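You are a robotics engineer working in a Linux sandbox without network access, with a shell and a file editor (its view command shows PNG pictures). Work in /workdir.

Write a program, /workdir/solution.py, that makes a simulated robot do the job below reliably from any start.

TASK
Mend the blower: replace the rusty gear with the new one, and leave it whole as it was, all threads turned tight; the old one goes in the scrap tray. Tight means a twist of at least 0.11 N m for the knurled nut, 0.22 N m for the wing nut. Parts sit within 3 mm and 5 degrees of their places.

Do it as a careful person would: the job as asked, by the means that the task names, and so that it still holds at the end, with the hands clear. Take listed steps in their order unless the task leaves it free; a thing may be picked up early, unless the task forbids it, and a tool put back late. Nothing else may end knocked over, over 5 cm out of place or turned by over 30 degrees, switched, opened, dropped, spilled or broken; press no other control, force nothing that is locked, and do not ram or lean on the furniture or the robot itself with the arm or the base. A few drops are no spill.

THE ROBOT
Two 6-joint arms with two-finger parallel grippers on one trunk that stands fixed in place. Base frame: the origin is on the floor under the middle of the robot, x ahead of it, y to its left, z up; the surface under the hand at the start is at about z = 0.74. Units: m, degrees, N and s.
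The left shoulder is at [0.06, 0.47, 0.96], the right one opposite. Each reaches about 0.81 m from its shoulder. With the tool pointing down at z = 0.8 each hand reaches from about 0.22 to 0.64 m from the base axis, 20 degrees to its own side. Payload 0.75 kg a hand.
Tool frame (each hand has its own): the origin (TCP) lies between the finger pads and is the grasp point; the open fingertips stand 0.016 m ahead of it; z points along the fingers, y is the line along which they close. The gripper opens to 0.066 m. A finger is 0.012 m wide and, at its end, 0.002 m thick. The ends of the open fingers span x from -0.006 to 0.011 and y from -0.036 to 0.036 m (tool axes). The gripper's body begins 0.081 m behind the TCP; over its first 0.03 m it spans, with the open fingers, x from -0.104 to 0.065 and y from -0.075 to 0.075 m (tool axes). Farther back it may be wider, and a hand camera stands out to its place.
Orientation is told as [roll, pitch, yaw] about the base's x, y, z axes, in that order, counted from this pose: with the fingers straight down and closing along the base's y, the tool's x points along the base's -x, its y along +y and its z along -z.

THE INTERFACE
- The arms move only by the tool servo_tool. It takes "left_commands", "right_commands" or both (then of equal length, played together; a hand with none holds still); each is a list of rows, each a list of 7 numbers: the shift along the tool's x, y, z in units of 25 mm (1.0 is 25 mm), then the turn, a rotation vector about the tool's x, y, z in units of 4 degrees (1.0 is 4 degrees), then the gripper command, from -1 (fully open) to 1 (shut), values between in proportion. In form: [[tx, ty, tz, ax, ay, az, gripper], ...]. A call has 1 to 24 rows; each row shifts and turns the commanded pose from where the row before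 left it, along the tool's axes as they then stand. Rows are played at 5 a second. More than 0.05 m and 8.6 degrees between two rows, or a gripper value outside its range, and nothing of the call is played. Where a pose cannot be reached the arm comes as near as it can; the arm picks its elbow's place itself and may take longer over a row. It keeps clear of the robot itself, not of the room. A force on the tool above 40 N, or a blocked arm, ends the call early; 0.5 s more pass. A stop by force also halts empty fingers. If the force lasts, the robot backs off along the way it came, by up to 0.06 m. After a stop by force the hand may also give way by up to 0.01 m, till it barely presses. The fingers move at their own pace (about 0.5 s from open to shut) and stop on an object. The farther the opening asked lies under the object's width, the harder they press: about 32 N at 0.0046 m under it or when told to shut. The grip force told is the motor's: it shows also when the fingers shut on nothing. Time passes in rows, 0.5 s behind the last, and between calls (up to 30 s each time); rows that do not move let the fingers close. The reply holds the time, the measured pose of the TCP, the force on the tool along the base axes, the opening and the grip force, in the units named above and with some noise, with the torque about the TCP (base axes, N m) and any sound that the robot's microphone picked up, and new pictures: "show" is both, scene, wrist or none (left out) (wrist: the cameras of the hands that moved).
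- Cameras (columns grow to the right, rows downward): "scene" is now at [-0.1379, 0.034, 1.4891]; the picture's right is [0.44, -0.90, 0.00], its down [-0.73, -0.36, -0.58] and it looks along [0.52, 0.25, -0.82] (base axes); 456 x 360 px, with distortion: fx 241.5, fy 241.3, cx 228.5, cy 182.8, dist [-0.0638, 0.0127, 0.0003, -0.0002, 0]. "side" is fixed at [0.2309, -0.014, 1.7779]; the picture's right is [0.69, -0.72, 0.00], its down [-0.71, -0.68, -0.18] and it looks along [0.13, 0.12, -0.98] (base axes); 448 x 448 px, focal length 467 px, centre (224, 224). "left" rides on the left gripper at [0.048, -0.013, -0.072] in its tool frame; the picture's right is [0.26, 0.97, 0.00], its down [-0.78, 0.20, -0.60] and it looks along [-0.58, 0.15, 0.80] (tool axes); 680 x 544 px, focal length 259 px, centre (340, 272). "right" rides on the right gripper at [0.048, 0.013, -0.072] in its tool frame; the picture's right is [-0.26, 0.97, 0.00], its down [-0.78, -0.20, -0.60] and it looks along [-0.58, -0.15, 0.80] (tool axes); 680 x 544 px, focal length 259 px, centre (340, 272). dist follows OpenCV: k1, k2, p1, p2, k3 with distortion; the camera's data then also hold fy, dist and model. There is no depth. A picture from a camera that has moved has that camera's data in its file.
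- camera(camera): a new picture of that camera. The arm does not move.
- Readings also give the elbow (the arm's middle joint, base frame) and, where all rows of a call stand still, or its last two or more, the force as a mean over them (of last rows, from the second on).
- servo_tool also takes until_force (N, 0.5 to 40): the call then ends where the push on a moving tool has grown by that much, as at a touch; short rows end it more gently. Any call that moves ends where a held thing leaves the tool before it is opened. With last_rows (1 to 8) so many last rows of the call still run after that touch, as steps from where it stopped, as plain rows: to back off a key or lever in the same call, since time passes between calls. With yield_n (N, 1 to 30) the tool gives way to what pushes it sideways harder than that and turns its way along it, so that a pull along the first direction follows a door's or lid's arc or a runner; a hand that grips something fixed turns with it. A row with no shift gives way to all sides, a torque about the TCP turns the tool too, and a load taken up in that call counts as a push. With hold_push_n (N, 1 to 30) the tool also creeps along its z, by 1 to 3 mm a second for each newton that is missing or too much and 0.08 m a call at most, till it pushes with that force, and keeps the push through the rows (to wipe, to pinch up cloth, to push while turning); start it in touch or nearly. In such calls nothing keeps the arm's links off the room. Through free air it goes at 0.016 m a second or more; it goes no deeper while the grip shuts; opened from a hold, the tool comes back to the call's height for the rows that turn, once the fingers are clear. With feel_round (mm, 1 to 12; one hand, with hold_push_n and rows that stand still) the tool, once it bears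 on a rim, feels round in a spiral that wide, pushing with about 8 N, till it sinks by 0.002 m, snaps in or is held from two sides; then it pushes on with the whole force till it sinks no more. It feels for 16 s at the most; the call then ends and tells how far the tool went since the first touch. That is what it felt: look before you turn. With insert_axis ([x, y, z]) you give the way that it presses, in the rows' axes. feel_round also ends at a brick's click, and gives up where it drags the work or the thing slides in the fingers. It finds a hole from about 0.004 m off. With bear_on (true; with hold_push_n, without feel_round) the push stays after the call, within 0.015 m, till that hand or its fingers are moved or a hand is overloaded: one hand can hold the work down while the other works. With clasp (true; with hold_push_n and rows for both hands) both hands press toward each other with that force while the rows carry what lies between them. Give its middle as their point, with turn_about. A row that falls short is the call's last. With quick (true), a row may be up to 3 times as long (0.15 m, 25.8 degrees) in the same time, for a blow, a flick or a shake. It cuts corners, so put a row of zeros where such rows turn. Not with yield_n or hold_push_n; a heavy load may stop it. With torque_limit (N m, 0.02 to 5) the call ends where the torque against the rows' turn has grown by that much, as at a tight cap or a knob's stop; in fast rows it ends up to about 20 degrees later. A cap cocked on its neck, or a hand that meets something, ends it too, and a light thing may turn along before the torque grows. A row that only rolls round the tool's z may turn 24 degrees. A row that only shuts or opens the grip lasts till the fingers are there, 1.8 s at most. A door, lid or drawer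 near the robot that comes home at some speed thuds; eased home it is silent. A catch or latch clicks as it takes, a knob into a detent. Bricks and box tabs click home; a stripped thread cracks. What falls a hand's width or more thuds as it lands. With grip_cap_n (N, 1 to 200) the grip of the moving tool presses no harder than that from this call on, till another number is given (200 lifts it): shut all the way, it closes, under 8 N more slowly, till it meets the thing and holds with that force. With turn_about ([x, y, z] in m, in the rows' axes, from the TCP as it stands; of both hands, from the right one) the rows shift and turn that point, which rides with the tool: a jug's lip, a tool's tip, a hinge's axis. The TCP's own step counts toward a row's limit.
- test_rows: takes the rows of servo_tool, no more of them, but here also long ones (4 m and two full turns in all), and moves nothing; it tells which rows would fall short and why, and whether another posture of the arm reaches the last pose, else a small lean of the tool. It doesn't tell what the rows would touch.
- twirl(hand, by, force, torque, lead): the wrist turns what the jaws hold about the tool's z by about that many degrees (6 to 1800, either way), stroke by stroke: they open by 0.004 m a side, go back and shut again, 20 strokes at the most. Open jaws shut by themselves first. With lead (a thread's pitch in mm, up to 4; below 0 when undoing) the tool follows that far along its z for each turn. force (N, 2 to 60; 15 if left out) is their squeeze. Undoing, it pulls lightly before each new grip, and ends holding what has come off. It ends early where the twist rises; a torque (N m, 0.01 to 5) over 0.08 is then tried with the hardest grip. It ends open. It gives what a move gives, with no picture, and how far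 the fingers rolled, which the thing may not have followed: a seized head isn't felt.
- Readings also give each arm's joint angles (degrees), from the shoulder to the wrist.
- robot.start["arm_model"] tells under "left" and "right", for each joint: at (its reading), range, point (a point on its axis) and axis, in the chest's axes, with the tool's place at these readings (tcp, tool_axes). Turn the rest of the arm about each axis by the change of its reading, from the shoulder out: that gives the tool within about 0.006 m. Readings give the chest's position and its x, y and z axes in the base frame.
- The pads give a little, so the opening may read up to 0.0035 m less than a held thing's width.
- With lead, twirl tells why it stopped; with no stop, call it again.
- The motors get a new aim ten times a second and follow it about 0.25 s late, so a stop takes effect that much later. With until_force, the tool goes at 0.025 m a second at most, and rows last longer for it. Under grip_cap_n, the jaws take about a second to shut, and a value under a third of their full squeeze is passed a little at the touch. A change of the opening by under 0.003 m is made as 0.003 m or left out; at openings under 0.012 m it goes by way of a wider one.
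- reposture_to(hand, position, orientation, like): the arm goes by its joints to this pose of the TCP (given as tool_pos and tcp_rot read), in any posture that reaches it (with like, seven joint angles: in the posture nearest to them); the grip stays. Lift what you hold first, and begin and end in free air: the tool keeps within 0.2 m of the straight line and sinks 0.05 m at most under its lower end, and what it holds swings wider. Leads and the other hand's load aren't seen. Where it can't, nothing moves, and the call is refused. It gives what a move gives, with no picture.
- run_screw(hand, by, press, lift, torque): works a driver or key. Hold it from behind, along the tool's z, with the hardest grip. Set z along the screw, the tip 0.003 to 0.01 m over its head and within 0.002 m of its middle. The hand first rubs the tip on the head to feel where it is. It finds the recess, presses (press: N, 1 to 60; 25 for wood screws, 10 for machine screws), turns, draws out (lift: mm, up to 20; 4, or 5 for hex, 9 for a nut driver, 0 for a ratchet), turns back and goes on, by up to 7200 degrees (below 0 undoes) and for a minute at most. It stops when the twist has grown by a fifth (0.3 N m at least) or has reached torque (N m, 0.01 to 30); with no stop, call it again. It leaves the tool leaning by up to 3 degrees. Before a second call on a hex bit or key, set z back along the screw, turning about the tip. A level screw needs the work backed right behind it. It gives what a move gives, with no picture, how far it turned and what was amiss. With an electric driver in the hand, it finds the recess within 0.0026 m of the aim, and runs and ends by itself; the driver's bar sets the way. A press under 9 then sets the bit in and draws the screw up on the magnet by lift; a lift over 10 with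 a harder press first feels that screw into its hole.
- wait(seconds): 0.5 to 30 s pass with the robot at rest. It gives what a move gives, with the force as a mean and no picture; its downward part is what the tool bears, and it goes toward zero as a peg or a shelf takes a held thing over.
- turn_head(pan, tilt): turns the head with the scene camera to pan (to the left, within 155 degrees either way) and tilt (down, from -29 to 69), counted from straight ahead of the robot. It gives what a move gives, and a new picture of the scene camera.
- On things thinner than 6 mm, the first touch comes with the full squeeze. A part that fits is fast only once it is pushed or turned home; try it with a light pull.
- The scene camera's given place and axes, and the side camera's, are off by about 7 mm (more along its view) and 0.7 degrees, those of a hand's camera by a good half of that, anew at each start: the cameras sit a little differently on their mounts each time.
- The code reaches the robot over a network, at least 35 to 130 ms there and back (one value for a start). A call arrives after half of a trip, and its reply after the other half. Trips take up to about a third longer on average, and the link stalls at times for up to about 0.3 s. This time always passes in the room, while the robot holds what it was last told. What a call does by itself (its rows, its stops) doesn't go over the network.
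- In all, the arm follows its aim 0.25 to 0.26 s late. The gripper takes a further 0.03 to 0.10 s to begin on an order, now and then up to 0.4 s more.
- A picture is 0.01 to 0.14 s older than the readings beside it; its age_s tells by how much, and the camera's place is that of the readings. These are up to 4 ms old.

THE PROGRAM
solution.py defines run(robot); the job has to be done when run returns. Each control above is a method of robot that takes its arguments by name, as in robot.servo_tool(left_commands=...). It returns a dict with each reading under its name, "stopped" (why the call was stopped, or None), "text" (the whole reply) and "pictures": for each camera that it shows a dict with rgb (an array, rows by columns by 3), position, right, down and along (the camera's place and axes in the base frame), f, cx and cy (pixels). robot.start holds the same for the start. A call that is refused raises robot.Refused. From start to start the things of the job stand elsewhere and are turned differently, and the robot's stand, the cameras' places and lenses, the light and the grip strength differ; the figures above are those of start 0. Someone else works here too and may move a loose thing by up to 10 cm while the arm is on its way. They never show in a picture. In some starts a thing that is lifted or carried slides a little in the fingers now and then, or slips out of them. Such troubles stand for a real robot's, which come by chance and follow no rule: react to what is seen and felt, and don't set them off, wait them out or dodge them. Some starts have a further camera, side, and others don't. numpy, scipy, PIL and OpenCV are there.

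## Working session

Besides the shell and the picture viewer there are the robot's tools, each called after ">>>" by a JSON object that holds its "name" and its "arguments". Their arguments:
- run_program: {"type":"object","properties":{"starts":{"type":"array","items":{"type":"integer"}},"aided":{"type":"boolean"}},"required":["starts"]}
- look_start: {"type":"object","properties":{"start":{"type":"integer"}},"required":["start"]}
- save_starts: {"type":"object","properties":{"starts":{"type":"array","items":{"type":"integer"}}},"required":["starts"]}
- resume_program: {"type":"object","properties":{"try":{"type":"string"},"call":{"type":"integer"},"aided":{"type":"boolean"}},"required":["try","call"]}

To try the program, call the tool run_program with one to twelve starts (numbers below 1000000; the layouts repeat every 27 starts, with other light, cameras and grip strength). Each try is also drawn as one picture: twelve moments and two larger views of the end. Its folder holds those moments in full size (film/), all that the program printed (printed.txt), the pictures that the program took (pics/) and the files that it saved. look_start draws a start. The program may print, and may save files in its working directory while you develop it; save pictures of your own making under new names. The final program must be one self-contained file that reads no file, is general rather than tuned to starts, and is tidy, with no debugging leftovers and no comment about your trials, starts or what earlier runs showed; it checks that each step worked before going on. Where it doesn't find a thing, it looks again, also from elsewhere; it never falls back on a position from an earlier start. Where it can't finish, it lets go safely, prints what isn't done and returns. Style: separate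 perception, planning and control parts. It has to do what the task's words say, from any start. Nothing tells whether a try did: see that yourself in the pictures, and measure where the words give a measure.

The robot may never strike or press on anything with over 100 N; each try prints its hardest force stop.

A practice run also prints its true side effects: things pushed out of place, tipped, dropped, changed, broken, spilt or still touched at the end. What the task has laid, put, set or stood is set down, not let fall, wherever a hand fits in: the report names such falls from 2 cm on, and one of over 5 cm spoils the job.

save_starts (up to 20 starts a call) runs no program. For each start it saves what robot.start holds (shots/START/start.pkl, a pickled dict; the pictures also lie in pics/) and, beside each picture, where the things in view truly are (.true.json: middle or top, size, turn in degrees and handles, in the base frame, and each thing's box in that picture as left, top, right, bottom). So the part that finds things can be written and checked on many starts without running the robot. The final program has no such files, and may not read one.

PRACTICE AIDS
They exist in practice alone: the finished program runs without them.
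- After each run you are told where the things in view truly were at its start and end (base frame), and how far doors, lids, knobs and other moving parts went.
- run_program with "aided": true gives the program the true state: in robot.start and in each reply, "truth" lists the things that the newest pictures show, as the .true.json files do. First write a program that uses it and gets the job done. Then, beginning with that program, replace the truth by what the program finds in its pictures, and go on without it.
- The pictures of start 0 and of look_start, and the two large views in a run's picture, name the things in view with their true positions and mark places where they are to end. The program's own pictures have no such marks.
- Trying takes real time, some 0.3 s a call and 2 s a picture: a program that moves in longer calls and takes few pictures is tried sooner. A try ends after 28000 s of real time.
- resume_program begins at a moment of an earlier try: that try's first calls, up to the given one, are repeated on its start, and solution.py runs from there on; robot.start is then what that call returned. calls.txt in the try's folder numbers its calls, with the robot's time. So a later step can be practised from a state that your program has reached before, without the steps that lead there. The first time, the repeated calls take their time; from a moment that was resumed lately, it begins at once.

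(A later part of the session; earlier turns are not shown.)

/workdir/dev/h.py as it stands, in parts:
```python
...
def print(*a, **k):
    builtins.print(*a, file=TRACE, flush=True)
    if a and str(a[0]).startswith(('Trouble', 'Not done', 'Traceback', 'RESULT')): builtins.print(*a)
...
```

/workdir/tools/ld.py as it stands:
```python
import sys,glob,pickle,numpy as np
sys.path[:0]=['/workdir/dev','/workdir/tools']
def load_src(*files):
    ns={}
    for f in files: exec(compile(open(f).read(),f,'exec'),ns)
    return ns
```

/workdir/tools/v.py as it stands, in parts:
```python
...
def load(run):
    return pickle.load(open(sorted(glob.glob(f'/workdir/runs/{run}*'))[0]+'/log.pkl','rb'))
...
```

>>> {"name": "run_program", "arguments": {"starts": [6,9,11,12,13,16,26,4,46,49,51,44], "aided": true}}

```text
start 6: the program ran to its end; ended at 1766 s after 1366 calls; force stops 0; side effects: none; picture: runs/064_start6/film.png
truly, at the start (base frame, m): blower housing middle [0.356, 0.198, 0.81], turned -135.0 degrees; new gear middle [0.407, 0.453, 0.757], turned -46.0 degrees; crank wheel middle [0.398, 0.241, 0.836], turned -135.0 degrees; gear bridge middle [0.376, 0.218, 0.83], turned -135.0 degrees; crank middle [0.371, 0.267, 0.886], turned 135.0 degrees; knurled nut middle [0.398, 0.241, 0.879], turned -135.0 degrees; wing nut middle [0.431, 0.273, 0.846], turned -135.0 degrees; wing nut middle [0.321, 0.162, 0.846], turned -135.0 degrees; rusty gear middle [0.37, 0.212, 0.808], turned -135.0 degrees; tray top [0.33, -0.084, 0.744], turned -65.0 degrees; scrap tray middle [0.33, -0.084, 0.754], turned -65.0 degrees
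truly, at the end (base frame, m): blower housing middle [0.356, 0.198, 0.81], turned -135.0 degrees; new gear middle [0.37, 0.212, 0.808], turned -84.0 degrees; crank wheel middle [0.399, 0.24, 0.836], turned -136.0 degrees; gear bridge middle [0.377, 0.218, 0.83], turned -135.0 degrees; crank middle [0.373, 0.268, 0.886], turned 133.0 degrees; knurled nut middle [0.399, 0.241, 0.879], turned 84.0 degrees; wing nut middle [0.431, 0.273, 0.846], turned 109.0 degrees; wing nut middle [0.321, 0.162, 0.846], turned -94.0 degrees; rusty gear middle [0.326, -0.087, 0.76], turned -139.0 degrees; tray top [0.33, -0.084, 0.744], turned -65.0 degrees
Trouble: the left arm was stopped on its way.
Trouble: the crank wheel slipped out of the fingers.
Trouble: the left arm was stopped on its way.
Trouble: the gear bridge slipped out of the fingers.

start 9: the program ran to its end; ended at 196 s after 146 calls; force stops 0; side effects: none; picture: runs/064_start9/film.png
truly, at the start (base frame, m): blower housing middle [0.388, 0.087, 0.81], turned -109.0 degrees; new gear middle [0.406, 0.339, 0.757], turned 108.0 degrees; crank wheel middle [0.407, 0.144, 0.836], turned -109.0 degrees; gear bridge middle [0.397, 0.114, 0.83], turned -109.0 degrees; crank middle [0.371, 0.157, 0.886], turned 161.0 degrees; knurled nut middle [0.407, 0.144, 0.879], turned -109.0 degrees; wing nut middle [0.423, 0.187, 0.846], turned -109.0 degrees; wing nut middle [0.371, 0.04, 0.846], turned -109.0 degrees; rusty gear middle [0.394, 0.106, 0.808], turned -109.0 degrees; tray top [0.401, -0.21, 0.744], turned -89.0 degrees; scrap tray middle [0.401, -0.21, 0.754], turned -89.0 degrees
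truly, at the end (base frame, m): blower housing middle [0.387, 0.087, 0.81], turned -109.0 degrees; new gear middle [0.406, 0.339, 0.757], turned 108.0 degrees; crank wheel middle [0.407, 0.144, 0.836], turned -165.0 degrees; gear bridge middle [0.397, 0.114, 0.83], turned -109.0 degrees; crank middle [0.397, 0.182, 0.884], turned 105.0 degrees; knurled nut middle [0.311, 0.281, 0.748], turned 52.0 degrees; wing nut middle [0.423, 0.187, 0.846], turned -109.0 degrees; wing nut middle [0.371, 0.04, 0.846], turned -109.0 degrees; rusty gear middle [0.394, 0.106, 0.808], turned -109.0 degrees; tray top [0.401, -0.21, 0.744], turned -89.0 degrees; scrap tray middle [0.401, -0.21, 0.754], turned -89.0 degrees
Trouble: the crank is not where it was.
Trouble: the crank is not where it was.
Trouble: the crank is not where it was.
Trouble: the crank is not where it was.
Trouble: the crank is not where it was.
Not done: take off the crank; take off the inner wing nut; take off the outer wing nut; take off the gear bridge; take off the crank wheel; take off the rusty gear; put on the new gear; put on the crank wheel; put on the gear bridge; put on the outer wing nut; put on the inner wing nut; put on the crank; put on the knurled nut; put the rusty gear in the scrap tray; clear the hands.

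start 11: the program ran to its end; ended at 1883 s after 1547 calls; force stops 0; side effects: none; picture: runs/064_start11/film.png
truly, at the start (base frame, m): blower housing middle [0.419, 0.138, 0.81], turned -39.0 degrees; new gear middle [0.416, 0.411, 0.757], turned -157.0 degrees; crank wheel middle [0.373, 0.175, 0.836], turned -39.0 degrees; gear bridge middle [0.397, 0.155, 0.83], turned -39.0 degrees; crank middle [0.349, 0.146, 0.886], turned -129.0 degrees; knurled nut middle [0.373, 0.175, 0.879], turned -39.0 degrees; wing nut middle [0.337, 0.204, 0.846], turned -39.0 degrees; wing nut middle [0.458, 0.106, 0.846], turned -39.0 degrees; rusty gear middle [0.404, 0.15, 0.808], turned -39.0 degrees; tray top [0.423, -0.139, 0.744], turned -59.0 degrees; scrap tray middle [0.423, -0.139, 0.754], turned -59.0 degrees
truly, at the end (base frame, m): blower housing middle [0.419, 0.138, 0.81], turned -39.0 degrees; new gear middle [0.404, 0.15, 0.808], turned 171.0 degrees; crank wheel middle [0.373, 0.175, 0.836], turned -39.0 degrees; gear bridge middle [0.398, 0.155, 0.83], turned -39.0 degrees; crank middle [0.349, 0.146, 0.886], turned -129.0 degrees; knurled nut middle [0.372, 0.175, 0.879], turned -177.0 degrees; wing nut middle [0.337, 0.204, 0.846], turned 90.0 degrees; wing nut middle [0.458, 0.106, 0.846], turned 97.0 degrees; rusty gear middle [0.422, -0.14, 0.76], turned -89.0 degrees; tray top [0.423, -0.139, 0.744], turned -59.0 degrees
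Trouble: the outer wing nut slipped out of the fingers.
Trouble: the outer wing nut slipped out of the fingers.
Trouble: the outer wing nut slipped out of the fingers.
Trouble: the new gear does not go down onto its seat.
Trouble: the outer wing nut slipped out of the fingers.

start 12: the program ran to its end; ended at 1674 s after 1379 calls; force stops 0; side effects: none; picture: runs/064_start12/film.png
truly, at the start (base frame, m): blower housing middle [0.431, 0.091, 0.81], turned -92.0 degrees; new gear middle [0.344, 0.308, 0.757], turned 155.0 degrees; crank wheel middle [0.433, 0.151, 0.836], turned -92.0 degrees; gear bridge middle [0.432, 0.119, 0.83], turned -92.0 degrees; crank middle [0.395, 0.152, 0.886], turned 178.0 degrees; knurled nut middle [0.433, 0.151, 0.879], turned -92.0 degrees; wing nut middle [0.435, 0.197, 0.846], turned -92.0 degrees; wing nut middle [0.429, 0.041, 0.846], turned -92.0 degrees; rusty gear middle [0.432, 0.11, 0.808], turned -92.0 degrees; tray top [0.428, -0.215, 0.744], turned -115.0 degrees; scrap tray middle [0.428, -0.215, 0.754], turned -115.0 degrees
truly, at the end (base frame, m): blower housing middle [0.431, 0.091, 0.81], turned -92.0 degrees; new gear middle [0.432, 0.11, 0.808], turned -37.0 degrees; crank wheel middle [0.433, 0.151, 0.836], turned -92.0 degrees; gear bridge middle [0.432, 0.118, 0.83], turned -92.0 degrees; crank middle [0.395, 0.152, 0.886], turned 177.0 degrees; knurled nut middle [0.433, 0.151, 0.879], turned -137.0 degrees; wing nut middle [0.434, 0.197, 0.846], turned 109.0 degrees; wing nut middle [0.429, 0.041, 0.846], turned -88.0 degrees; rusty gear middle [0.427, -0.216, 0.76], turned -149.0 degrees; tray top [0.428, -0.215, 0.744], turned -115.0 degrees; scrap tray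 middle [0.428, -0.215, 0.754], turned -115.0 degrees
Trouble: the new gear is not where it was.

start 13: the program ran to its end; ended at 2336 s after 2055 calls; force stops 0; side effects: none; picture: runs/064_start13/film.png
truly, at the start (base frame, m): blower housing middle [0.387, 0.048, 0.81], turned -123.0 degrees; new gear middle [0.417, 0.334, 0.757], turned -32.0 degrees; crank wheel middle [0.419, 0.098, 0.836], turned -123.0 degrees; gear bridge middle [0.402, 0.071, 0.83], turned -123.0 degrees; crank middle [0.387, 0.119, 0.886], turned 147.0 degrees; knurled nut middle [0.419, 0.098, 0.879], turned -123.0 degrees; wing nut middle [0.444, 0.137, 0.846], turned -123.0 degrees; wing nut middle [0.36, 0.006, 0.846], turned -123.0 degrees; rusty gear middle [0.397, 0.064, 0.808], turned -123.0 degrees; tray top [0.388, -0.219, 0.744], turned -96.0 degrees; scrap tray middle [0.388, -0.219, 0.754], turned -96.0 degrees; blower leaflet middle [0.722, -0.047, 0.873], turned -87.0 degrees
truly, at the end (base frame, m): blower housing middle [0.387, 0.048, 0.81], turned -122.0 degrees; new gear middle [0.397, 0.065, 0.808], turned 43.0 degrees; crank wheel middle [0.419, 0.099, 0.836], turned -122.0 degrees; gear bridge middle [0.402, 0.072, 0.83], turned -122.0 degrees; crank middle [0.387, 0.119, 0.886], turned 147.0 degrees; knurled nut middle [0.418, 0.099, 0.879], turned 175.0 degrees; wing nut middle [0.443, 0.138, 0.846], turned -78.0 degrees; wing nut middle [0.36, 0.006, 0.846], turned -93.0 degrees; rusty gear middle [0.309, 0.242, 0.757], turned -143.0 degrees; tray top [0.388, -0.219, 0.744], turned -96.0 degrees; scrap tray middle [0.388, -0.219, 0.754], turned -96.0 degrees
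Trouble: the left arm was stopped on its way.
Trouble: the outer wing nut slipped out of the fingers.
Trouble: the left arm was stopped on its way.
Trouble: the rusty gear slipped out of the fingers.
Trouble: the new gear is not where it was.
Trouble: the gear bridge has swung round in the fingers.
Trouble: the rusty gear does not sit straight in the fingers.
Trouble: the rusty gear does not sit straight in the fingers.
Trouble: the rusty gear does not sit straight in the fingers.
Trouble: the left arm was stopped on its way.
Trouble: the rusty gear slipped out of the fingers.
Trouble: the rusty gear does not sit straight in the fingers.
Not done: put the rusty gear in the scrap tray; clear the hands.

start 16: the program ran to its end; ended at 2004 s after 1772 calls; force stops 0; side effects: none; picture: runs/064_start16/film.png
truly, at the start (base frame, m): blower housing middle [0.367, 0.015, 0.81], turned -109.0 degrees; new gear middle [0.394, 0.238, 0.757], turned -130.0 degrees; crank wheel middle [0.387, 0.072, 0.836], turned -109.0 degrees; gear bridge middle [0.377, 0.042, 0.83], turned -109.0 degrees; crank middle [0.351, 0.084, 0.886], turned 161.0 degrees; knurled nut middle [0.387, 0.072, 0.879], turned -109.0 degrees; wing nut middle [0.402, 0.115, 0.846], turned -109.0 degrees; wing nut middle [0.351, -0.032, 0.846], turned -109.0 degrees; rusty gear middle [0.374, 0.034, 0.808], turned -109.0 degrees; tray top [0.371, -0.244, 0.744], turned -74.0 degrees; scrap tray middle [0.371, -0.244, 0.754], turned -74.0 degrees
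truly, at the end (base frame, m): blower housing middle [0.367, 0.015, 0.81], turned -109.0 degrees; new gear middle [0.374, 0.033, 0.808], turned -29.0 degrees; crank wheel middle [0.387, 0.072, 0.836], turned -109.0 degrees; gear bridge middle [0.377, 0.042, 0.83], turned -109.0 degrees; crank middle [0.351, 0.084, 0.886], turned 160.0 degrees; knurled nut middle [0.387, 0.072, 0.879], turned -170.0 degrees; wing nut middle [0.402, 0.115, 0.846], turned 92.0 degrees; wing nut middle [0.351, -0.032, 0.846], turned -105.0 degrees; rusty gear middle [0.444, 0.168, 0.757], turned 145.0 degrees; tray top [0.371, -0.244, 0.744], turned -74.0 degrees; scrap tray middle [0.371, -0.244, 0.754], turned -74.0 degrees
Trouble: the gear bridge has swung round in the fingers.
Trouble: the crank is not on its seat.
Trouble: the hand did not get down to the rusty gear.
Trouble: the hand did not get down to the rusty gear.
Trouble: the hand did not get down to the rusty gear.
Trouble: the hand did not get down to the rusty gear.
Trouble: the hand did not get down to the rusty gear.
Not done: put the rusty gear in the scrap tray; clear the hands.

start 26: the program ran to its end; ended at 2086 s after 1729 calls; force stops 0; side effects: none; picture: runs/064_start26/film.png
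truly, at the start (base frame, m): blower housing middle [0.364, 0.016, 0.81], turned -86.0 degrees; new gear middle [0.505, 0.268, 0.757], turned 166.0 degrees; crank wheel middle [0.36, 0.076, 0.836], turned -86.0 degrees; gear bridge middle [0.362, 0.044, 0.83], turned -86.0 degrees; crank middle [0.322, 0.073, 0.886], turned -176.0 degrees; knurled nut middle [0.36, 0.076, 0.879], turned -86.0 degrees; wing nut middle [0.357, 0.121, 0.846], turned -86.0 degrees; wing nut middle [0.367, -0.034, 0.846], turned -86.0 degrees; rusty gear middle [0.362, 0.035, 0.808], turned -86.0 degrees; tray top [0.396, -0.236, 0.744], turned -82.0 degrees; scrap tray middle [0.396, -0.236, 0.754], turned -82.0 degrees; blower leaflet middle [0.654, -0.058, 0.873], turned -78.0 degrees
truly, at the end (base frame, m): blower housing middle [0.364, 0.016, 0.81], turned -86.0 degrees; new gear middle [0.363, 0.035, 0.808], turned -166.0 degrees; crank wheel middle [0.36, 0.075, 0.836], turned -87.0 degrees; gear bridge middle [0.362, 0.043, 0.83], turned -87.0 degrees; crank middle [0.322, 0.073, 0.886], turned -177.0 degrees; knurled nut middle [0.36, 0.076, 0.879], turned 6.0 degrees; wing nut middle [0.357, 0.122, 0.846], turned -82.0 degrees; wing nut middle [0.367, -0.034, 0.846], turned -90.0 degrees; rusty gear middle [0.304, 0.229, 0.757], turned -164.0 degrees; tray top [0.396, -0.236, 0.744], turned -82.0 degrees; scrap tray middle [0.396, -0.236, 0.754], turned -82.0 degrees
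Trouble: the outer wing nut is not on its thread.
Trouble: the outer wing nut is not on its thread.
Trouble: the outer wing nut is not on its thread.
Trouble: the left arm was stopped on its way.
Trouble: the rusty gear slipped out of the fingers.
Trouble: the rusty gear does not sit straight in the fingers.
Trouble: the rusty gear does not sit straight in the fingers.
Trouble: the left arm was stopped on its way.
Trouble: the rusty gear slipped out of the fingers.
Trouble: the rusty gear does not sit straight in the fingers.
Not done: put the rusty gear in the scrap tray; clear the hands.

start 4: the program ran to its end; ended at 1869 s after 1562 calls; force stops 0; side effects: none; picture: runs/064_start4/film.png
truly, at the start (base frame, m): blower housing middle [0.404, 0.052, 0.81], turned -86.0 degrees; new gear middle [0.505, 0.27, 0.757], turned -135.0 degrees; crank wheel middle [0.399, 0.112, 0.836], turned -86.0 degrees; gear bridge middle [0.402, 0.08, 0.83], turned -86.0 degrees; crank middle [0.361, 0.11, 0.886], turned -176.0 degrees; knurled nut middle [0.399, 0.112, 0.879], turned -86.0 degrees; wing nut middle [0.396, 0.158, 0.846], turned -86.0 degrees; wing nut middle [0.407, 0.003, 0.846], turned -86.0 degrees; rusty gear middle [0.402, 0.072, 0.808], turned -86.0 degrees; tray top [0.409, -0.175, 0.744], turned -80.0 degrees; scrap tray middle [0.409, -0.175, 0.754], turned -80.0 degrees
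truly, at the end (base frame, m): blower housing middle [0.403, 0.053, 0.81], turned -86.0 degrees; new gear middle [0.402, 0.072, 0.808], turned 144.0 degrees; crank wheel middle [0.399, 0.112, 0.836], turned -87.0 degrees; gear bridge middle [0.402, 0.08, 0.83], turned -86.0 degrees; crank middle [0.362, 0.11, 0.886], turned -177.0 degrees; knurled nut middle [0.399, 0.113, 0.879], turned -159.0 degrees; wing nut middle [0.396, 0.158, 0.846], turned -2.0 degrees; wing nut middle [0.407, 0.003, 0.846], turned 87.0 degrees; rusty gear middle [0.411, -0.178, 0.76], turned 85.0 degrees; tray top [0.409, -0.175, 0.744], turned -80.0 degrees; scrap tray middle [0.409, -0.175, 0.754], turned -80.0 degrees
Trouble: the hand did not get down to the gear bridge.
Trouble: the crank wheel is not where it was.
Trouble: the gear bridge has swung round in the fingers.

start 46: the program ran to its end; ended at 2469 s after 1562 calls; force stops 0; side effects: none; picture: runs/064_start46/film.png
truly, at the start (base frame, m): blower housing middle [0.426, 0.062, 0.81], turned -76.0 degrees; new gear middle [0.286, 0.335, 0.757], turned 74.0 degrees; crank wheel middle [0.411, 0.12, 0.836], turned -76.0 degrees; gear bridge middle [0.419, 0.089, 0.83], turned -76.0 degrees; crank middle [0.374, 0.11, 0.886], turned -166.0 degrees; knurled nut middle [0.411, 0.12, 0.879], turned -76.0 degrees; wing nut middle [0.4, 0.164, 0.846], turned -76.0 degrees; wing nut middle [0.439, 0.013, 0.846], turned -76.0 degrees; rusty gear middle [0.421, 0.08, 0.808], turned -76.0 degrees; tray top [0.368, -0.252, 0.744], turned -124.0 degrees; scrap tray middle [0.368, -0.252, 0.754], turned -124.0 degrees; blower leaflet middle [0.692, 0.093, 0.873], turned -84.0 degrees
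truly, at the end (base frame, m): blower housing middle [0.426, 0.062, 0.81], turned -75.0 degrees; new gear middle [0.421, 0.081, 0.808], turned -141.0 degrees; crank wheel middle [0.411, 0.12, 0.836], turned -75.0 degrees; gear bridge middle [0.419, 0.089, 0.83], turned -75.0 degrees; crank middle [0.375, 0.11, 0.886], turned -166.0 degrees; knurled nut middle [0.411, 0.12, 0.879], turned 178.0 degrees; wing nut middle [0.4, 0.164, 0.846], turned 103.0 degrees; wing nut middle [0.439, 0.013, 0.846], turned -81.0 degrees; rusty gear middle [0.368, -0.251, 0.76], turned 101.0 degrees; tray top [0.368, -0.252, 0.744], turned -124.0 degrees; scrap tray middle [0.368, -0.252, 0.754], turned -124.0 degrees
Trouble: the outer wing nut slipped out of the fingers.
Trouble: the outer wing nut was not found.
Trouble: the outer wing nut was not found.
Trouble: the rusty gear is not where it was.
Trouble: the right arm was stopped on its way.
Trouble: the rusty gear slipped out of the fingers.

start 49: the program ran to its end; ended at 1798 s after 1536 calls; force stops 0; side effects: none; picture: runs/064_start49/film.png
truly, at the start (base frame, m): blower housing middle [0.418, 0.053, 0.81], turned -111.0 degrees; new gear middle [0.466, 0.341, 0.757], turned 54.0 degrees; crank wheel middle [0.44, 0.11, 0.836], turned -111.0 degrees; gear bridge middle [0.428, 0.08, 0.83], turned -111.0 degrees; crank middle [0.404, 0.123, 0.886], turned 159.0 degrees; knurled nut middle [0.44, 0.11, 0.879], turned -111.0 degrees; wing nut middle [0.456, 0.153, 0.846], turned -111.0 degrees; wing nut middle [0.401, 0.007, 0.846], turned -111.0 degrees; rusty gear middle [0.425, 0.072, 0.808], turned -111.0 degrees; tray top [0.518, -0.276, 0.744], turned -81.0 degrees; blower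 leaflet middle [0.692, 0.174, 0.873], turned -93.0 degrees
truly, at the end (base frame, m): blower housing middle [0.418, 0.054, 0.81], turned -111.0 degrees; new gear middle [0.425, 0.071, 0.808], turned 149.0 degrees; crank wheel middle [0.439, 0.11, 0.836], turned -111.0 degrees; gear bridge middle [0.428, 0.079, 0.83], turned -111.0 degrees; crank middle [0.404, 0.124, 0.886], turned 158.0 degrees; knurled nut middle [0.439, 0.11, 0.879], turned -3.0 degrees; wing nut middle [0.456, 0.153, 0.846], turned -77.0 degrees; wing nut middle [0.401, 0.007, 0.846], turned -93.0 degrees; rusty gear middle [0.516, -0.279, 0.76], turned 83.0 degrees; tray top [0.518, -0.276, 0.744], turned -81.0 degrees; scrap tray middle [0.518, -0.276, 0.754], turned -81.0 degrees
Trouble: the gear bridge has swung round in the fingers.
Trouble: the outer wing nut slipped out of the fingers.

start 51: the program ran to its end; ended at 1779 s after 1434 calls; force stops 0; side effects: none; picture: runs/064_start51/film.png
truly, at the start (base frame, m): blower housing middle [0.426, 0.075, 0.81], turned -55.0 degrees; new gear middle [0.373, 0.34, 0.757], turned 177.0 degrees; crank wheel middle [0.391, 0.124, 0.836], turned -55.0 degrees; gear bridge middle [0.41, 0.098, 0.83], turned -55.0 degrees; crank middle [0.36, 0.102, 0.886], turned -145.0 degrees; knurled nut middle [0.391, 0.124, 0.879], turned -55.0 degrees; wing nut middle [0.365, 0.161, 0.846], turned -55.0 degrees; wing nut middle [0.455, 0.034, 0.846], turned -55.0 degrees; rusty gear middle [0.415, 0.091, 0.808], turned -55.0 degrees; tray top [0.447, -0.205, 0.744], turned -83.0 degrees; scrap tray middle [0.447, -0.205, 0.754], turned -83.0 degrees
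truly, at the end (base frame, m): blower housing middle [0.426, 0.075, 0.81], turned -55.0 degrees; new gear middle [0.414, 0.091, 0.808], turned 155.0 degrees; crank wheel middle [0.391, 0.124, 0.836], turned -55.0 degrees; gear bridge middle [0.409, 0.098, 0.83], turned -55.0 degrees; crank middle [0.36, 0.102, 0.886], turned -146.0 degrees; knurled nut middle [0.391, 0.124, 0.879], turned -52.0 degrees; wing nut middle [0.365, 0.162, 0.846], turned -87.0 degrees; wing nut middle [0.454, 0.034, 0.846], turned 91.0 degrees; rusty gear middle [0.448, -0.206, 0.76], turned -88.0 degrees; tray top [0.447, -0.205, 0.744], turned -83.0 degrees; scrap tray middle [0.447, -0.205, 0.754], turned -83.0 degrees
Trouble: the inner wing nut slipped out of the fingers.
Trouble: the rusty gear is not where it was.

start 44: the program ran to its end; ended at 1643 s after 1344 calls; force stops 0; side effects: none; picture: runs/064_start44/film.png
truly, at the start (base frame, m): blower housing middle [0.386, 0.233, 0.81], turned -125.0 degrees; new gear middle [0.42, 0.531, 0.757], turned 38.0 degrees; crank wheel middle [0.42, 0.282, 0.836], turned -125.0 degrees; gear bridge middle [0.402, 0.256, 0.83], turned -125.0 degrees; crank middle [0.389, 0.304, 0.886], turned 145.0 degrees; knurled nut middle [0.42, 0.282, 0.879], turned -125.0 degrees; wing nut middle [0.447, 0.32, 0.846], turned -125.0 degrees; wing nut middle [0.358, 0.192, 0.846], turned -125.0 degrees; rusty gear middle [0.397, 0.249, 0.808], turned -125.0 degrees; tray top [0.443, -0.046, 0.744], turned -120.0 degrees; scrap tray middle [0.443, -0.046, 0.754], turned -120.0 degrees
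truly, at the end (base frame, m): blower housing middle [0.386, 0.233, 0.81], turned -124.0 degrees; new gear middle [0.397, 0.249, 0.808], turned -9.0 degrees; crank wheel middle [0.421, 0.282, 0.836], turned -124.0 degrees; gear bridge middle [0.403, 0.256, 0.83], turned -125.0 degrees; crank middle [0.389, 0.303, 0.886], turned 145.0 degrees; knurled nut middle [0.42, 0.282, 0.879], turned -158.0 degrees; wing nut middle [0.446, 0.32, 0.846], turned -57.0 degrees; wing nut middle [0.358, 0.192, 0.846], turned -83.0 degrees; rusty gear middle [0.442, -0.046, 0.76], turned -165.0 degrees; tray top [0.443, -0.046, 0.744], turned -120.0 degrees
```

```bash
cd /workdir; cat tools/tr.sh; head -120 runs/064_start9/trace.txt | cut -c1-210
```

```text
#!/bin/bash
# troubles of runs
for d in /workdir/runs/$1*; do echo "== $(basename $d)"; grep -nE "Trouble|REJECTED|^   \[[0-9]+\]|Not done|Traceback|Error|search|doubt (3|15|50)|survey" $d/trace.txt | grep -vE "torque grew by|it sank and bears" | cut -c1-${2:-190} | awk '{k=$0; gsub(/[0-9.\-]+/,"",k); if(k!=p) print; p=k}' | head -${3:-30}; done
SAVED s00 call 0 t 0.0
 survey [396. 112.] -108 {'new': array([408., 342.]), 'tray': array([ 408., -198.])} cpu 12.4
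Done: find the blower.
SAVED s01 call 3 t 4.8
 calibrate [call 3 t 5]
   #1 housing doubt 0.1 sup 0.88 len 842 [-8.6 -9.5 -3.2] [-2.1  1.8  0.9] cpu 4.4
   #2 housing doubt 0.1 sup 0.90 len 1015 [-2.  -0.1 -0.2] [-0.2  0.3 -0. ] cpu 0.1
   #3 housing doubt 0.1 sup 0.88 len 910 [0.6 0.7 0.1] [ 0.1 -0.2  0.2] cpu 0.1
   #4 housing doubt 0.1 sup 0.92 len 1128 [-0.8 -0.   0. ] [-0.1  0.  -0. ] cpu 0.1
 unscrew knurled nut [call 13 t 35]
   #5 housing doubt 0.1 sup 0.93 len 941 [0.4 1.3 0.4] [ 0.  -0.1  0.2] cpu 0.1
   #5 knurled nut sup 0.69 len 177 col 0.85 d [-0.2  0.4  0.3] [-0.1 -0.  -0. ] at [-40.2   0.4 131.3] yaw -0.0 tilt 0.1
   #6 housing doubt 0.1 sup 0.90 len 730 [-0.5 -0.6  0.5] [-0.3 -0.   0. ] cpu 0.0
   #6 knurled nut sup 0.77 len 201 col 0.79 d [-0.2 -0.1 -0.3] [ 0. -0.  0.] at [-40.2  -0.1 130.9] yaw 0.0 tilt 0.1
    lower True n=6 miss [ 0.4 -0.6  0.6 -0. ] tool [-40.5  -0.6 149.5] sw -169 lean 0.4 op 42.0 push -0.2 Tz -0.01
    settle True n=0 miss [ 0.4 -0.6  0.6  0. ] tool [-40.5  -0.6 149.5] sw -169 lean 0.4 op 42.0 push -0.2 Tz -0.01
    grip 28.7 sq 32.9
  unwound 338 tool [-41.1  -0.2 148.3] sw 169 lean 0.4 op 28.7 push -0.3 Tz -0.01 z 132.2
   #7 housing doubt 0.1 sup 0.86 len 578 [-0.3 -0.  -0.1] [-0. -0.  0.] cpu 0.0
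   #7 knurled nut sup 0.36 len 121 col 0.79 d [ 0.  -0.  -0.3] [0. 0. 0.] at [-40.   -0.  131.9] yaw -21.7 tilt 0.0
    lower True n=0 miss [ 0.7 -0.2  2.3  0. ] tool [-39.9  -0.7 148.7] sw -169 lean 0.5 op 41.8 push -3.9 Tz 0.00
    settle False n=8 miss [-0.1  0.1 -2.  -0.1] tool [-39.9   0.1 153.1] sw -169 lean 0.6 op 41.8 push -5.0 Tz 0.03
    grip 28.9 sq 33.1
  unwound 676 tool [-40.2   0.4 153.8] sw 169 lean 0.6 op 28.8 push -2.6 Tz -0.04 z 133.2
   #8 housing doubt 0.1 sup 0.85 len 606 [ 0.1  0.1 -0.1] [-0. -0. -0.] cpu 0.0
   #8 knurled nut sup 0.41 len 135 col 0.79 d [ 0.1 -0.1 -0.3] [0. 0. 0.] at [-40.   -0.1 133. ] yaw -43.6 tilt 0.1
    lower True n=3 miss [-1.6  0.1 -0.6 -0. ] tool [-40.4   1.5 152.7] sw -170 lean 1.0 op 41.8 push -3.6 Tz -0.04
    settle True n=3 miss [ 0.7 -0.  -0.6  0. ] tool [-39.8  -0.6 152.7] sw -169 lean 0.6 op 41.8 push -1.4 Tz 0.02
    grip 28.6 sq 33.3
  unwound 1015 tool [-40.5  -0.3 153.7] sw 169 lean 0.6 op 28.6 push -2.3 Tz -0.04 z 134.3
   #9 housing doubt 0.1 sup 0.86 len 609 [0.  0.2 0.1] [ 0.  -0.   0.1] cpu 0.0
   #9 knurled nut sup 0.41 len 133 col 0.78 d [ 0.1 -0.  -0.1] [ 0.   0.1 -0. ] at [-39.9  -0.1 134.1] yaw -65.1 tilt 0.1
    lower True n=0 miss [ 0.6 -0.7 -0.4 -0. ] tool [-40.5  -0.7 153.6] sw -169 lean 0.5 op 41.6 push -3.2 Tz -0.01
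    settle True n=1 miss [ 0.4 -0.6 -0.4  0.4] tool [-40.4  -0.5 153.7] sw -170 lean 0.5 op 41.6 push -4.2 Tz 0.05
    grip 28.9 sq 32.5
  unwound 1354 tool [-40.7  -0.4 154.3] sw 169 lean 0.5 op 28.8 push -2.0 Tz -0.03 z 135.4
   #10 housing doubt 0.1 sup 0.85 len 605 [ 0.1 -0.3  0. ] [-0.1 -0.   0. ] cpu 0.0
   #10 knurled nut sup 0.40 len 135 col 0.78 d [ 0.1 -0.1 -0.1] [0.  0.1 0. ] at [-40.1  -0.1 135.2] yaw -85.8 tilt 0.1
    lower True n=0 miss [-0.2 -1.1 -0.3 -0. ] tool [-41.1  -0.2 154.6] sw -170 lean 0.5 op 41.8 push -2.0 Tz -0.03
    settle True n=1 miss [ 0.  -0.7 -0.3  0.7] tool [-40.7  -0.3 154.6] sw -170 lean 0.6 op 41.8 push -4.1 Tz -0.02
    grip 28.6 sq 33.1
  unwound 1694 tool [-40.5  -0.1 155.4] sw 169 lean 0.6 op 28.6 push -1.4 Tz -0.05 z 136.5
   #11 housing doubt 0.1 sup 0.85 len 602 [0.1 0.  0. ] [-0.  -0.   0.1] cpu 0.0
   #11 knurled nut sup 0.44 len 150 col 0.77 d [ 0.2  0.1 -0. ] [-0.   0.1 -0. ] at [-40.   -0.2 136.4] yaw -106.0 tilt 0.1
    lower True n=0 miss [ 0.4 -0.5 -0.1 -0. ] tool [-40.4  -0.5 155.6] sw -170 lean 0.5 op 41.6 push -4.3 Tz -0.02
    settle True n=0 miss [ 0.4 -0.5 -0.1 -0. ] tool [-40.4  -0.5 155.6] sw -170 lean 0.5 op 41.6 push -4.3 Tz -0.02
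    grip 28.9 sq 33.1
  unwound 2033 tool [-40.9  -0.3 156.4] sw 169 lean 0.5 op 28.8 push -1.7 Tz -0.02 z 137.6
   #12 housing doubt 0.1 sup 0.86 len 610 [-0.3  0.2  0.1] [-0.  0.  0.] cpu 0.0
   #12 knurled nut sup 0.42 len 139 col 0.78 d [0.2 0.1 0.1] [-0.  0.  0.] at [-40.   -0.2 137.7] yaw -126.7 tilt 0.1
    lower True n=0 miss [ 0.1 -0.9  0.4  0. ] tool [-40.8  -0.4 156.3] sw -170 lean 0.6 op 41.8 push -4.1 Tz -0.04
    settle True n=5 miss [-0.4 -0.1 -0.1 -0. ] tool [-40.2   0.3 156.8] sw -170 lean 0.8 op 41.8 push -2.4 Tz 0.03
    grip 28.7 sq 32.4
  unwound 2372 tool [-40.    0.5 157.2] sw 169 lean 0.7 op 28.6 push -2.5 Tz -0.06 z 138.9
    lift True tool [-40.1   0.3 166.8] sw 169 lean 0.2 op 28.6 push -7.3 Tz 0.03
 park None [call 101 t 143]
   #13 knurled nut (held) sup 0.85 len 193 col 0.80 d [ 0.5  0.2 -1.2] [-0.7  0.6  0. ] at [-40.9  -1.3 200.1] yaw -148.2 tilt 0.2
 set_down [call 105 t 147]
   #15 knurled nut (held) sup 0.99 len 236 col 0.75 d [ 0.2  0.4 -1. ] [-0.5  0.6  0. ] at [-141.1 -134.8   18.9] yaw 171.0 tilt 0.8
    lower False n=6 miss [ 0.4 -0.4  2.1 -0. ] tool [-139.9 -134.7   18.6] sw 121 lean 0.2 op 28.6 push 10.3 Tz -0.05
   #16 knurled nut sup 0.89 len 248 col 0.81 d [-0.3 -0.1 -0.3] [-0. -0.  0.] at [-141.1 -135.    -2.3] yaw 170.6 tilt 0.0
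Done: take off the knurled nut.
SAVED s02 call 117 t 158.2
 grasp crank [call 117 t 158]
   #17 housing doubt 0.1 sup 0.88 len 826 [-0.1  0.7  0.4] [0. 0. 0.] cpu 0.1
   #17 crank REJECTED sup 0.11 len 94 col 0.18 d [-0.8 -0.1  0. ] [0.3 6.4 2.6] at [-40.2   0.7 118.1] yaw -87.4 tilt 6.4
Trouble: the crank is not where it was.
SAVED t01 call 122 t 167.0
 recover [call 122 t 167]
 grasp crank [call 124 t 170]
   #18 housing doubt 0.1 sup 0.87 len 801 [-0.1 -0.1 -0.2] [-0.1  0.   0. ] cpu 0.0
   #18 crank REJECTED sup 0.10 len 87 col 0.17 d [-0.  -0.2  0. ] [ 0.6 -0.3  0.4] at [-40.2   0.  118. ] yaw -89.6 tilt 0.7
Trouble: the crank is not where it was.
SAVED t02 call 127 t 172.2
 recover [call 127 t 172]
 grasp crank [call 129 t 175]
   #19 housing doubt 0.1 sup 0.90 len 818 [0.  0.  0.1] [-0.1 -0.  -0. ] cpu 0.0
   #19 crank REJECTED sup 0.13 len 93 col 0.18 d [-0.   0.1 -0. ] [-0.2  0.   9.1] at [-39.9   0.  118. ] yaw -80.9 tilt 0.2
Trouble: the crank is not where it was.
SAVED t03 call 132 t 177.5
 recover [call 132 t 178]
 grasp crank [call 134 t 180]
   #20 housing doubt 0.1 sup 0.87 len 798 [ 0.1  0.1 -0. ] [-0. -0.  0.] cpu 0.0
   #20 crank REJECTED sup 0.11 len 94 col 0.19 d [-0.3 -0.2 -0.1] [0.4 3.4 2.6] at [-40.2   0.3 117.9] yaw -87.4 tilt 3.4
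Trouble: the crank is not where it was.
SAVED t04 call 137 t 182.7
 recover [call 137 t 183]
 grasp crank [call 139 t 186]
   #21 housing doubt 0.1 sup 0.88 len 810 [-0.1  0.1  0.1] [-0.  0.  0.] cpu 0.0
   #21 crank REJECTED sup 0.12 len 94 col 0.16 d [ 0.1 -0.1 -0. ] [0.2 0.4 0.2] at [-40.1  -0.1 118. ] yaw -89.8 tilt 0.4
Trouble: the crank is not where it was.
SAVED t05 call 142 t 187.9
 recover [call 142 t 188]
Not done: take off the crank; take off the inner wing nut; take off the outer wing nut; take off the gear bridge; take off the crank wheel; take off the rusty gear; put on the new gear; put on the crank wheel; 
```

```bash
cd /workdir; python tools/v.py 064_start9 1 4 5 6 7 8 12 13 17 raw sc=0.6 cols=3; python - <<'EOF'
import pickle
L=pickle.load(open('/workdir/runs/064_start9/log.pkl','rb'))
for i,e in enumerate(L[:19]):
    print(i,e['call'],[(x['name'],x['yaw']) for x in e['truth'] or [] if x['name'] in('crank','crank wheel','rusty gear','knurled nut')])
EOF
```

```text
0 5 [('crank wheel', -109.0), ('crank', 161.0), ('knurled nut', -109.0), ('rusty gear', -109.0)]
1 7 [('crank wheel', -109.0), ('crank', 161.0), ('knurled nut', -109.0), ('rusty gear', -109.0)]
2 9 [('crank wheel', -109.0), ('crank', 161.0), ('knurled nut', -109.0), ('rusty gear', -109.0)]
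3 11 [('crank wheel', -109.0), ('crank', 161.0), ('knurled nut', -109.0), ('rusty gear', -109.0)]
4 13 [('crank wheel', -109.0), ('crank', 161.0), ('knurled nut', -109.0), ('rusty gear', -109.0)]
5 17 [('crank wheel', -109.0), ('crank', 161.0), ('knurled nut', -109.0), ('rusty gear', -109.0)]
6 20 [('crank wheel', -109.0), ('crank', 161.0), ('knurled nut', -109.0), ('rusty gear', -109.0)]
7 32 [('crank wheel', -165.0), ('crank', 105.0), ('knurled nut', -132.0), ('rusty gear', -109.0)]
8 46 [('crank wheel', -165.0), ('crank', 105.0), ('knurled nut', -155.0), ('rusty gear', -109.0)]
9 58 [('crank wheel', -165.0), ('crank', 105.0), ('knurled nut', -177.0), ('rusty gear', -109.0)]
10 65 [('crank wheel', -165.0), ('crank', 105.0), ('knurled nut', 160.0), ('rusty gear', -109.0)]
11 72 [('crank wheel', -165.0), ('crank', 105.0), ('knurled nut', 139.0), ('rusty gear', -109.0)]
12 78 [('crank wheel', -165.0), ('crank', 105.0), ('knurled nut', 116.0), ('rusty gear', -109.0)]
13 103 [('crank wheel', -165.0), ('crank', 105.0), ('knurled nut', 94.0), ('rusty gear', -109.0)]
14 105 [('crank wheel', -165.0), ('crank', 105.0), ('knurled nut', 52.0), ('rusty gear', -109.0)]
15 107 [('crank wheel', -165.0), ('crank', 105.0), ('knurled nut', 52.0), ('rusty gear', -109.0)]
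16 117 [('crank wheel', -165.0), ('crank', 105.0), ('knurled nut', 52.0), ('rusty gear', -109.0)]
17 122 [('crank wheel', -165.0), ('crank', 105.0), ('knurled nut', 52.0), ('rusty gear', -109.0)]
18 127 [('crank wheel', -165.0), ('crank', 105.0), ('knurled nut', 52.0), ('rusty gear', -109.0)]Traceback (most recent call last):
  File "/workdir/tools/v.py", line 23, in <module>
    im=overlay(ns,pic,[] if 'raw' in a else it,box,int(kw.get('sc',480))); cv2.putText(im,x,(3,14),0,0.5,(255,255,0),1); ims.append(im)
                                                   ~~~^^^^^^^^^^^^^^^^^^
ValueError: invalid literal for int() with base 10: '0.6'
```

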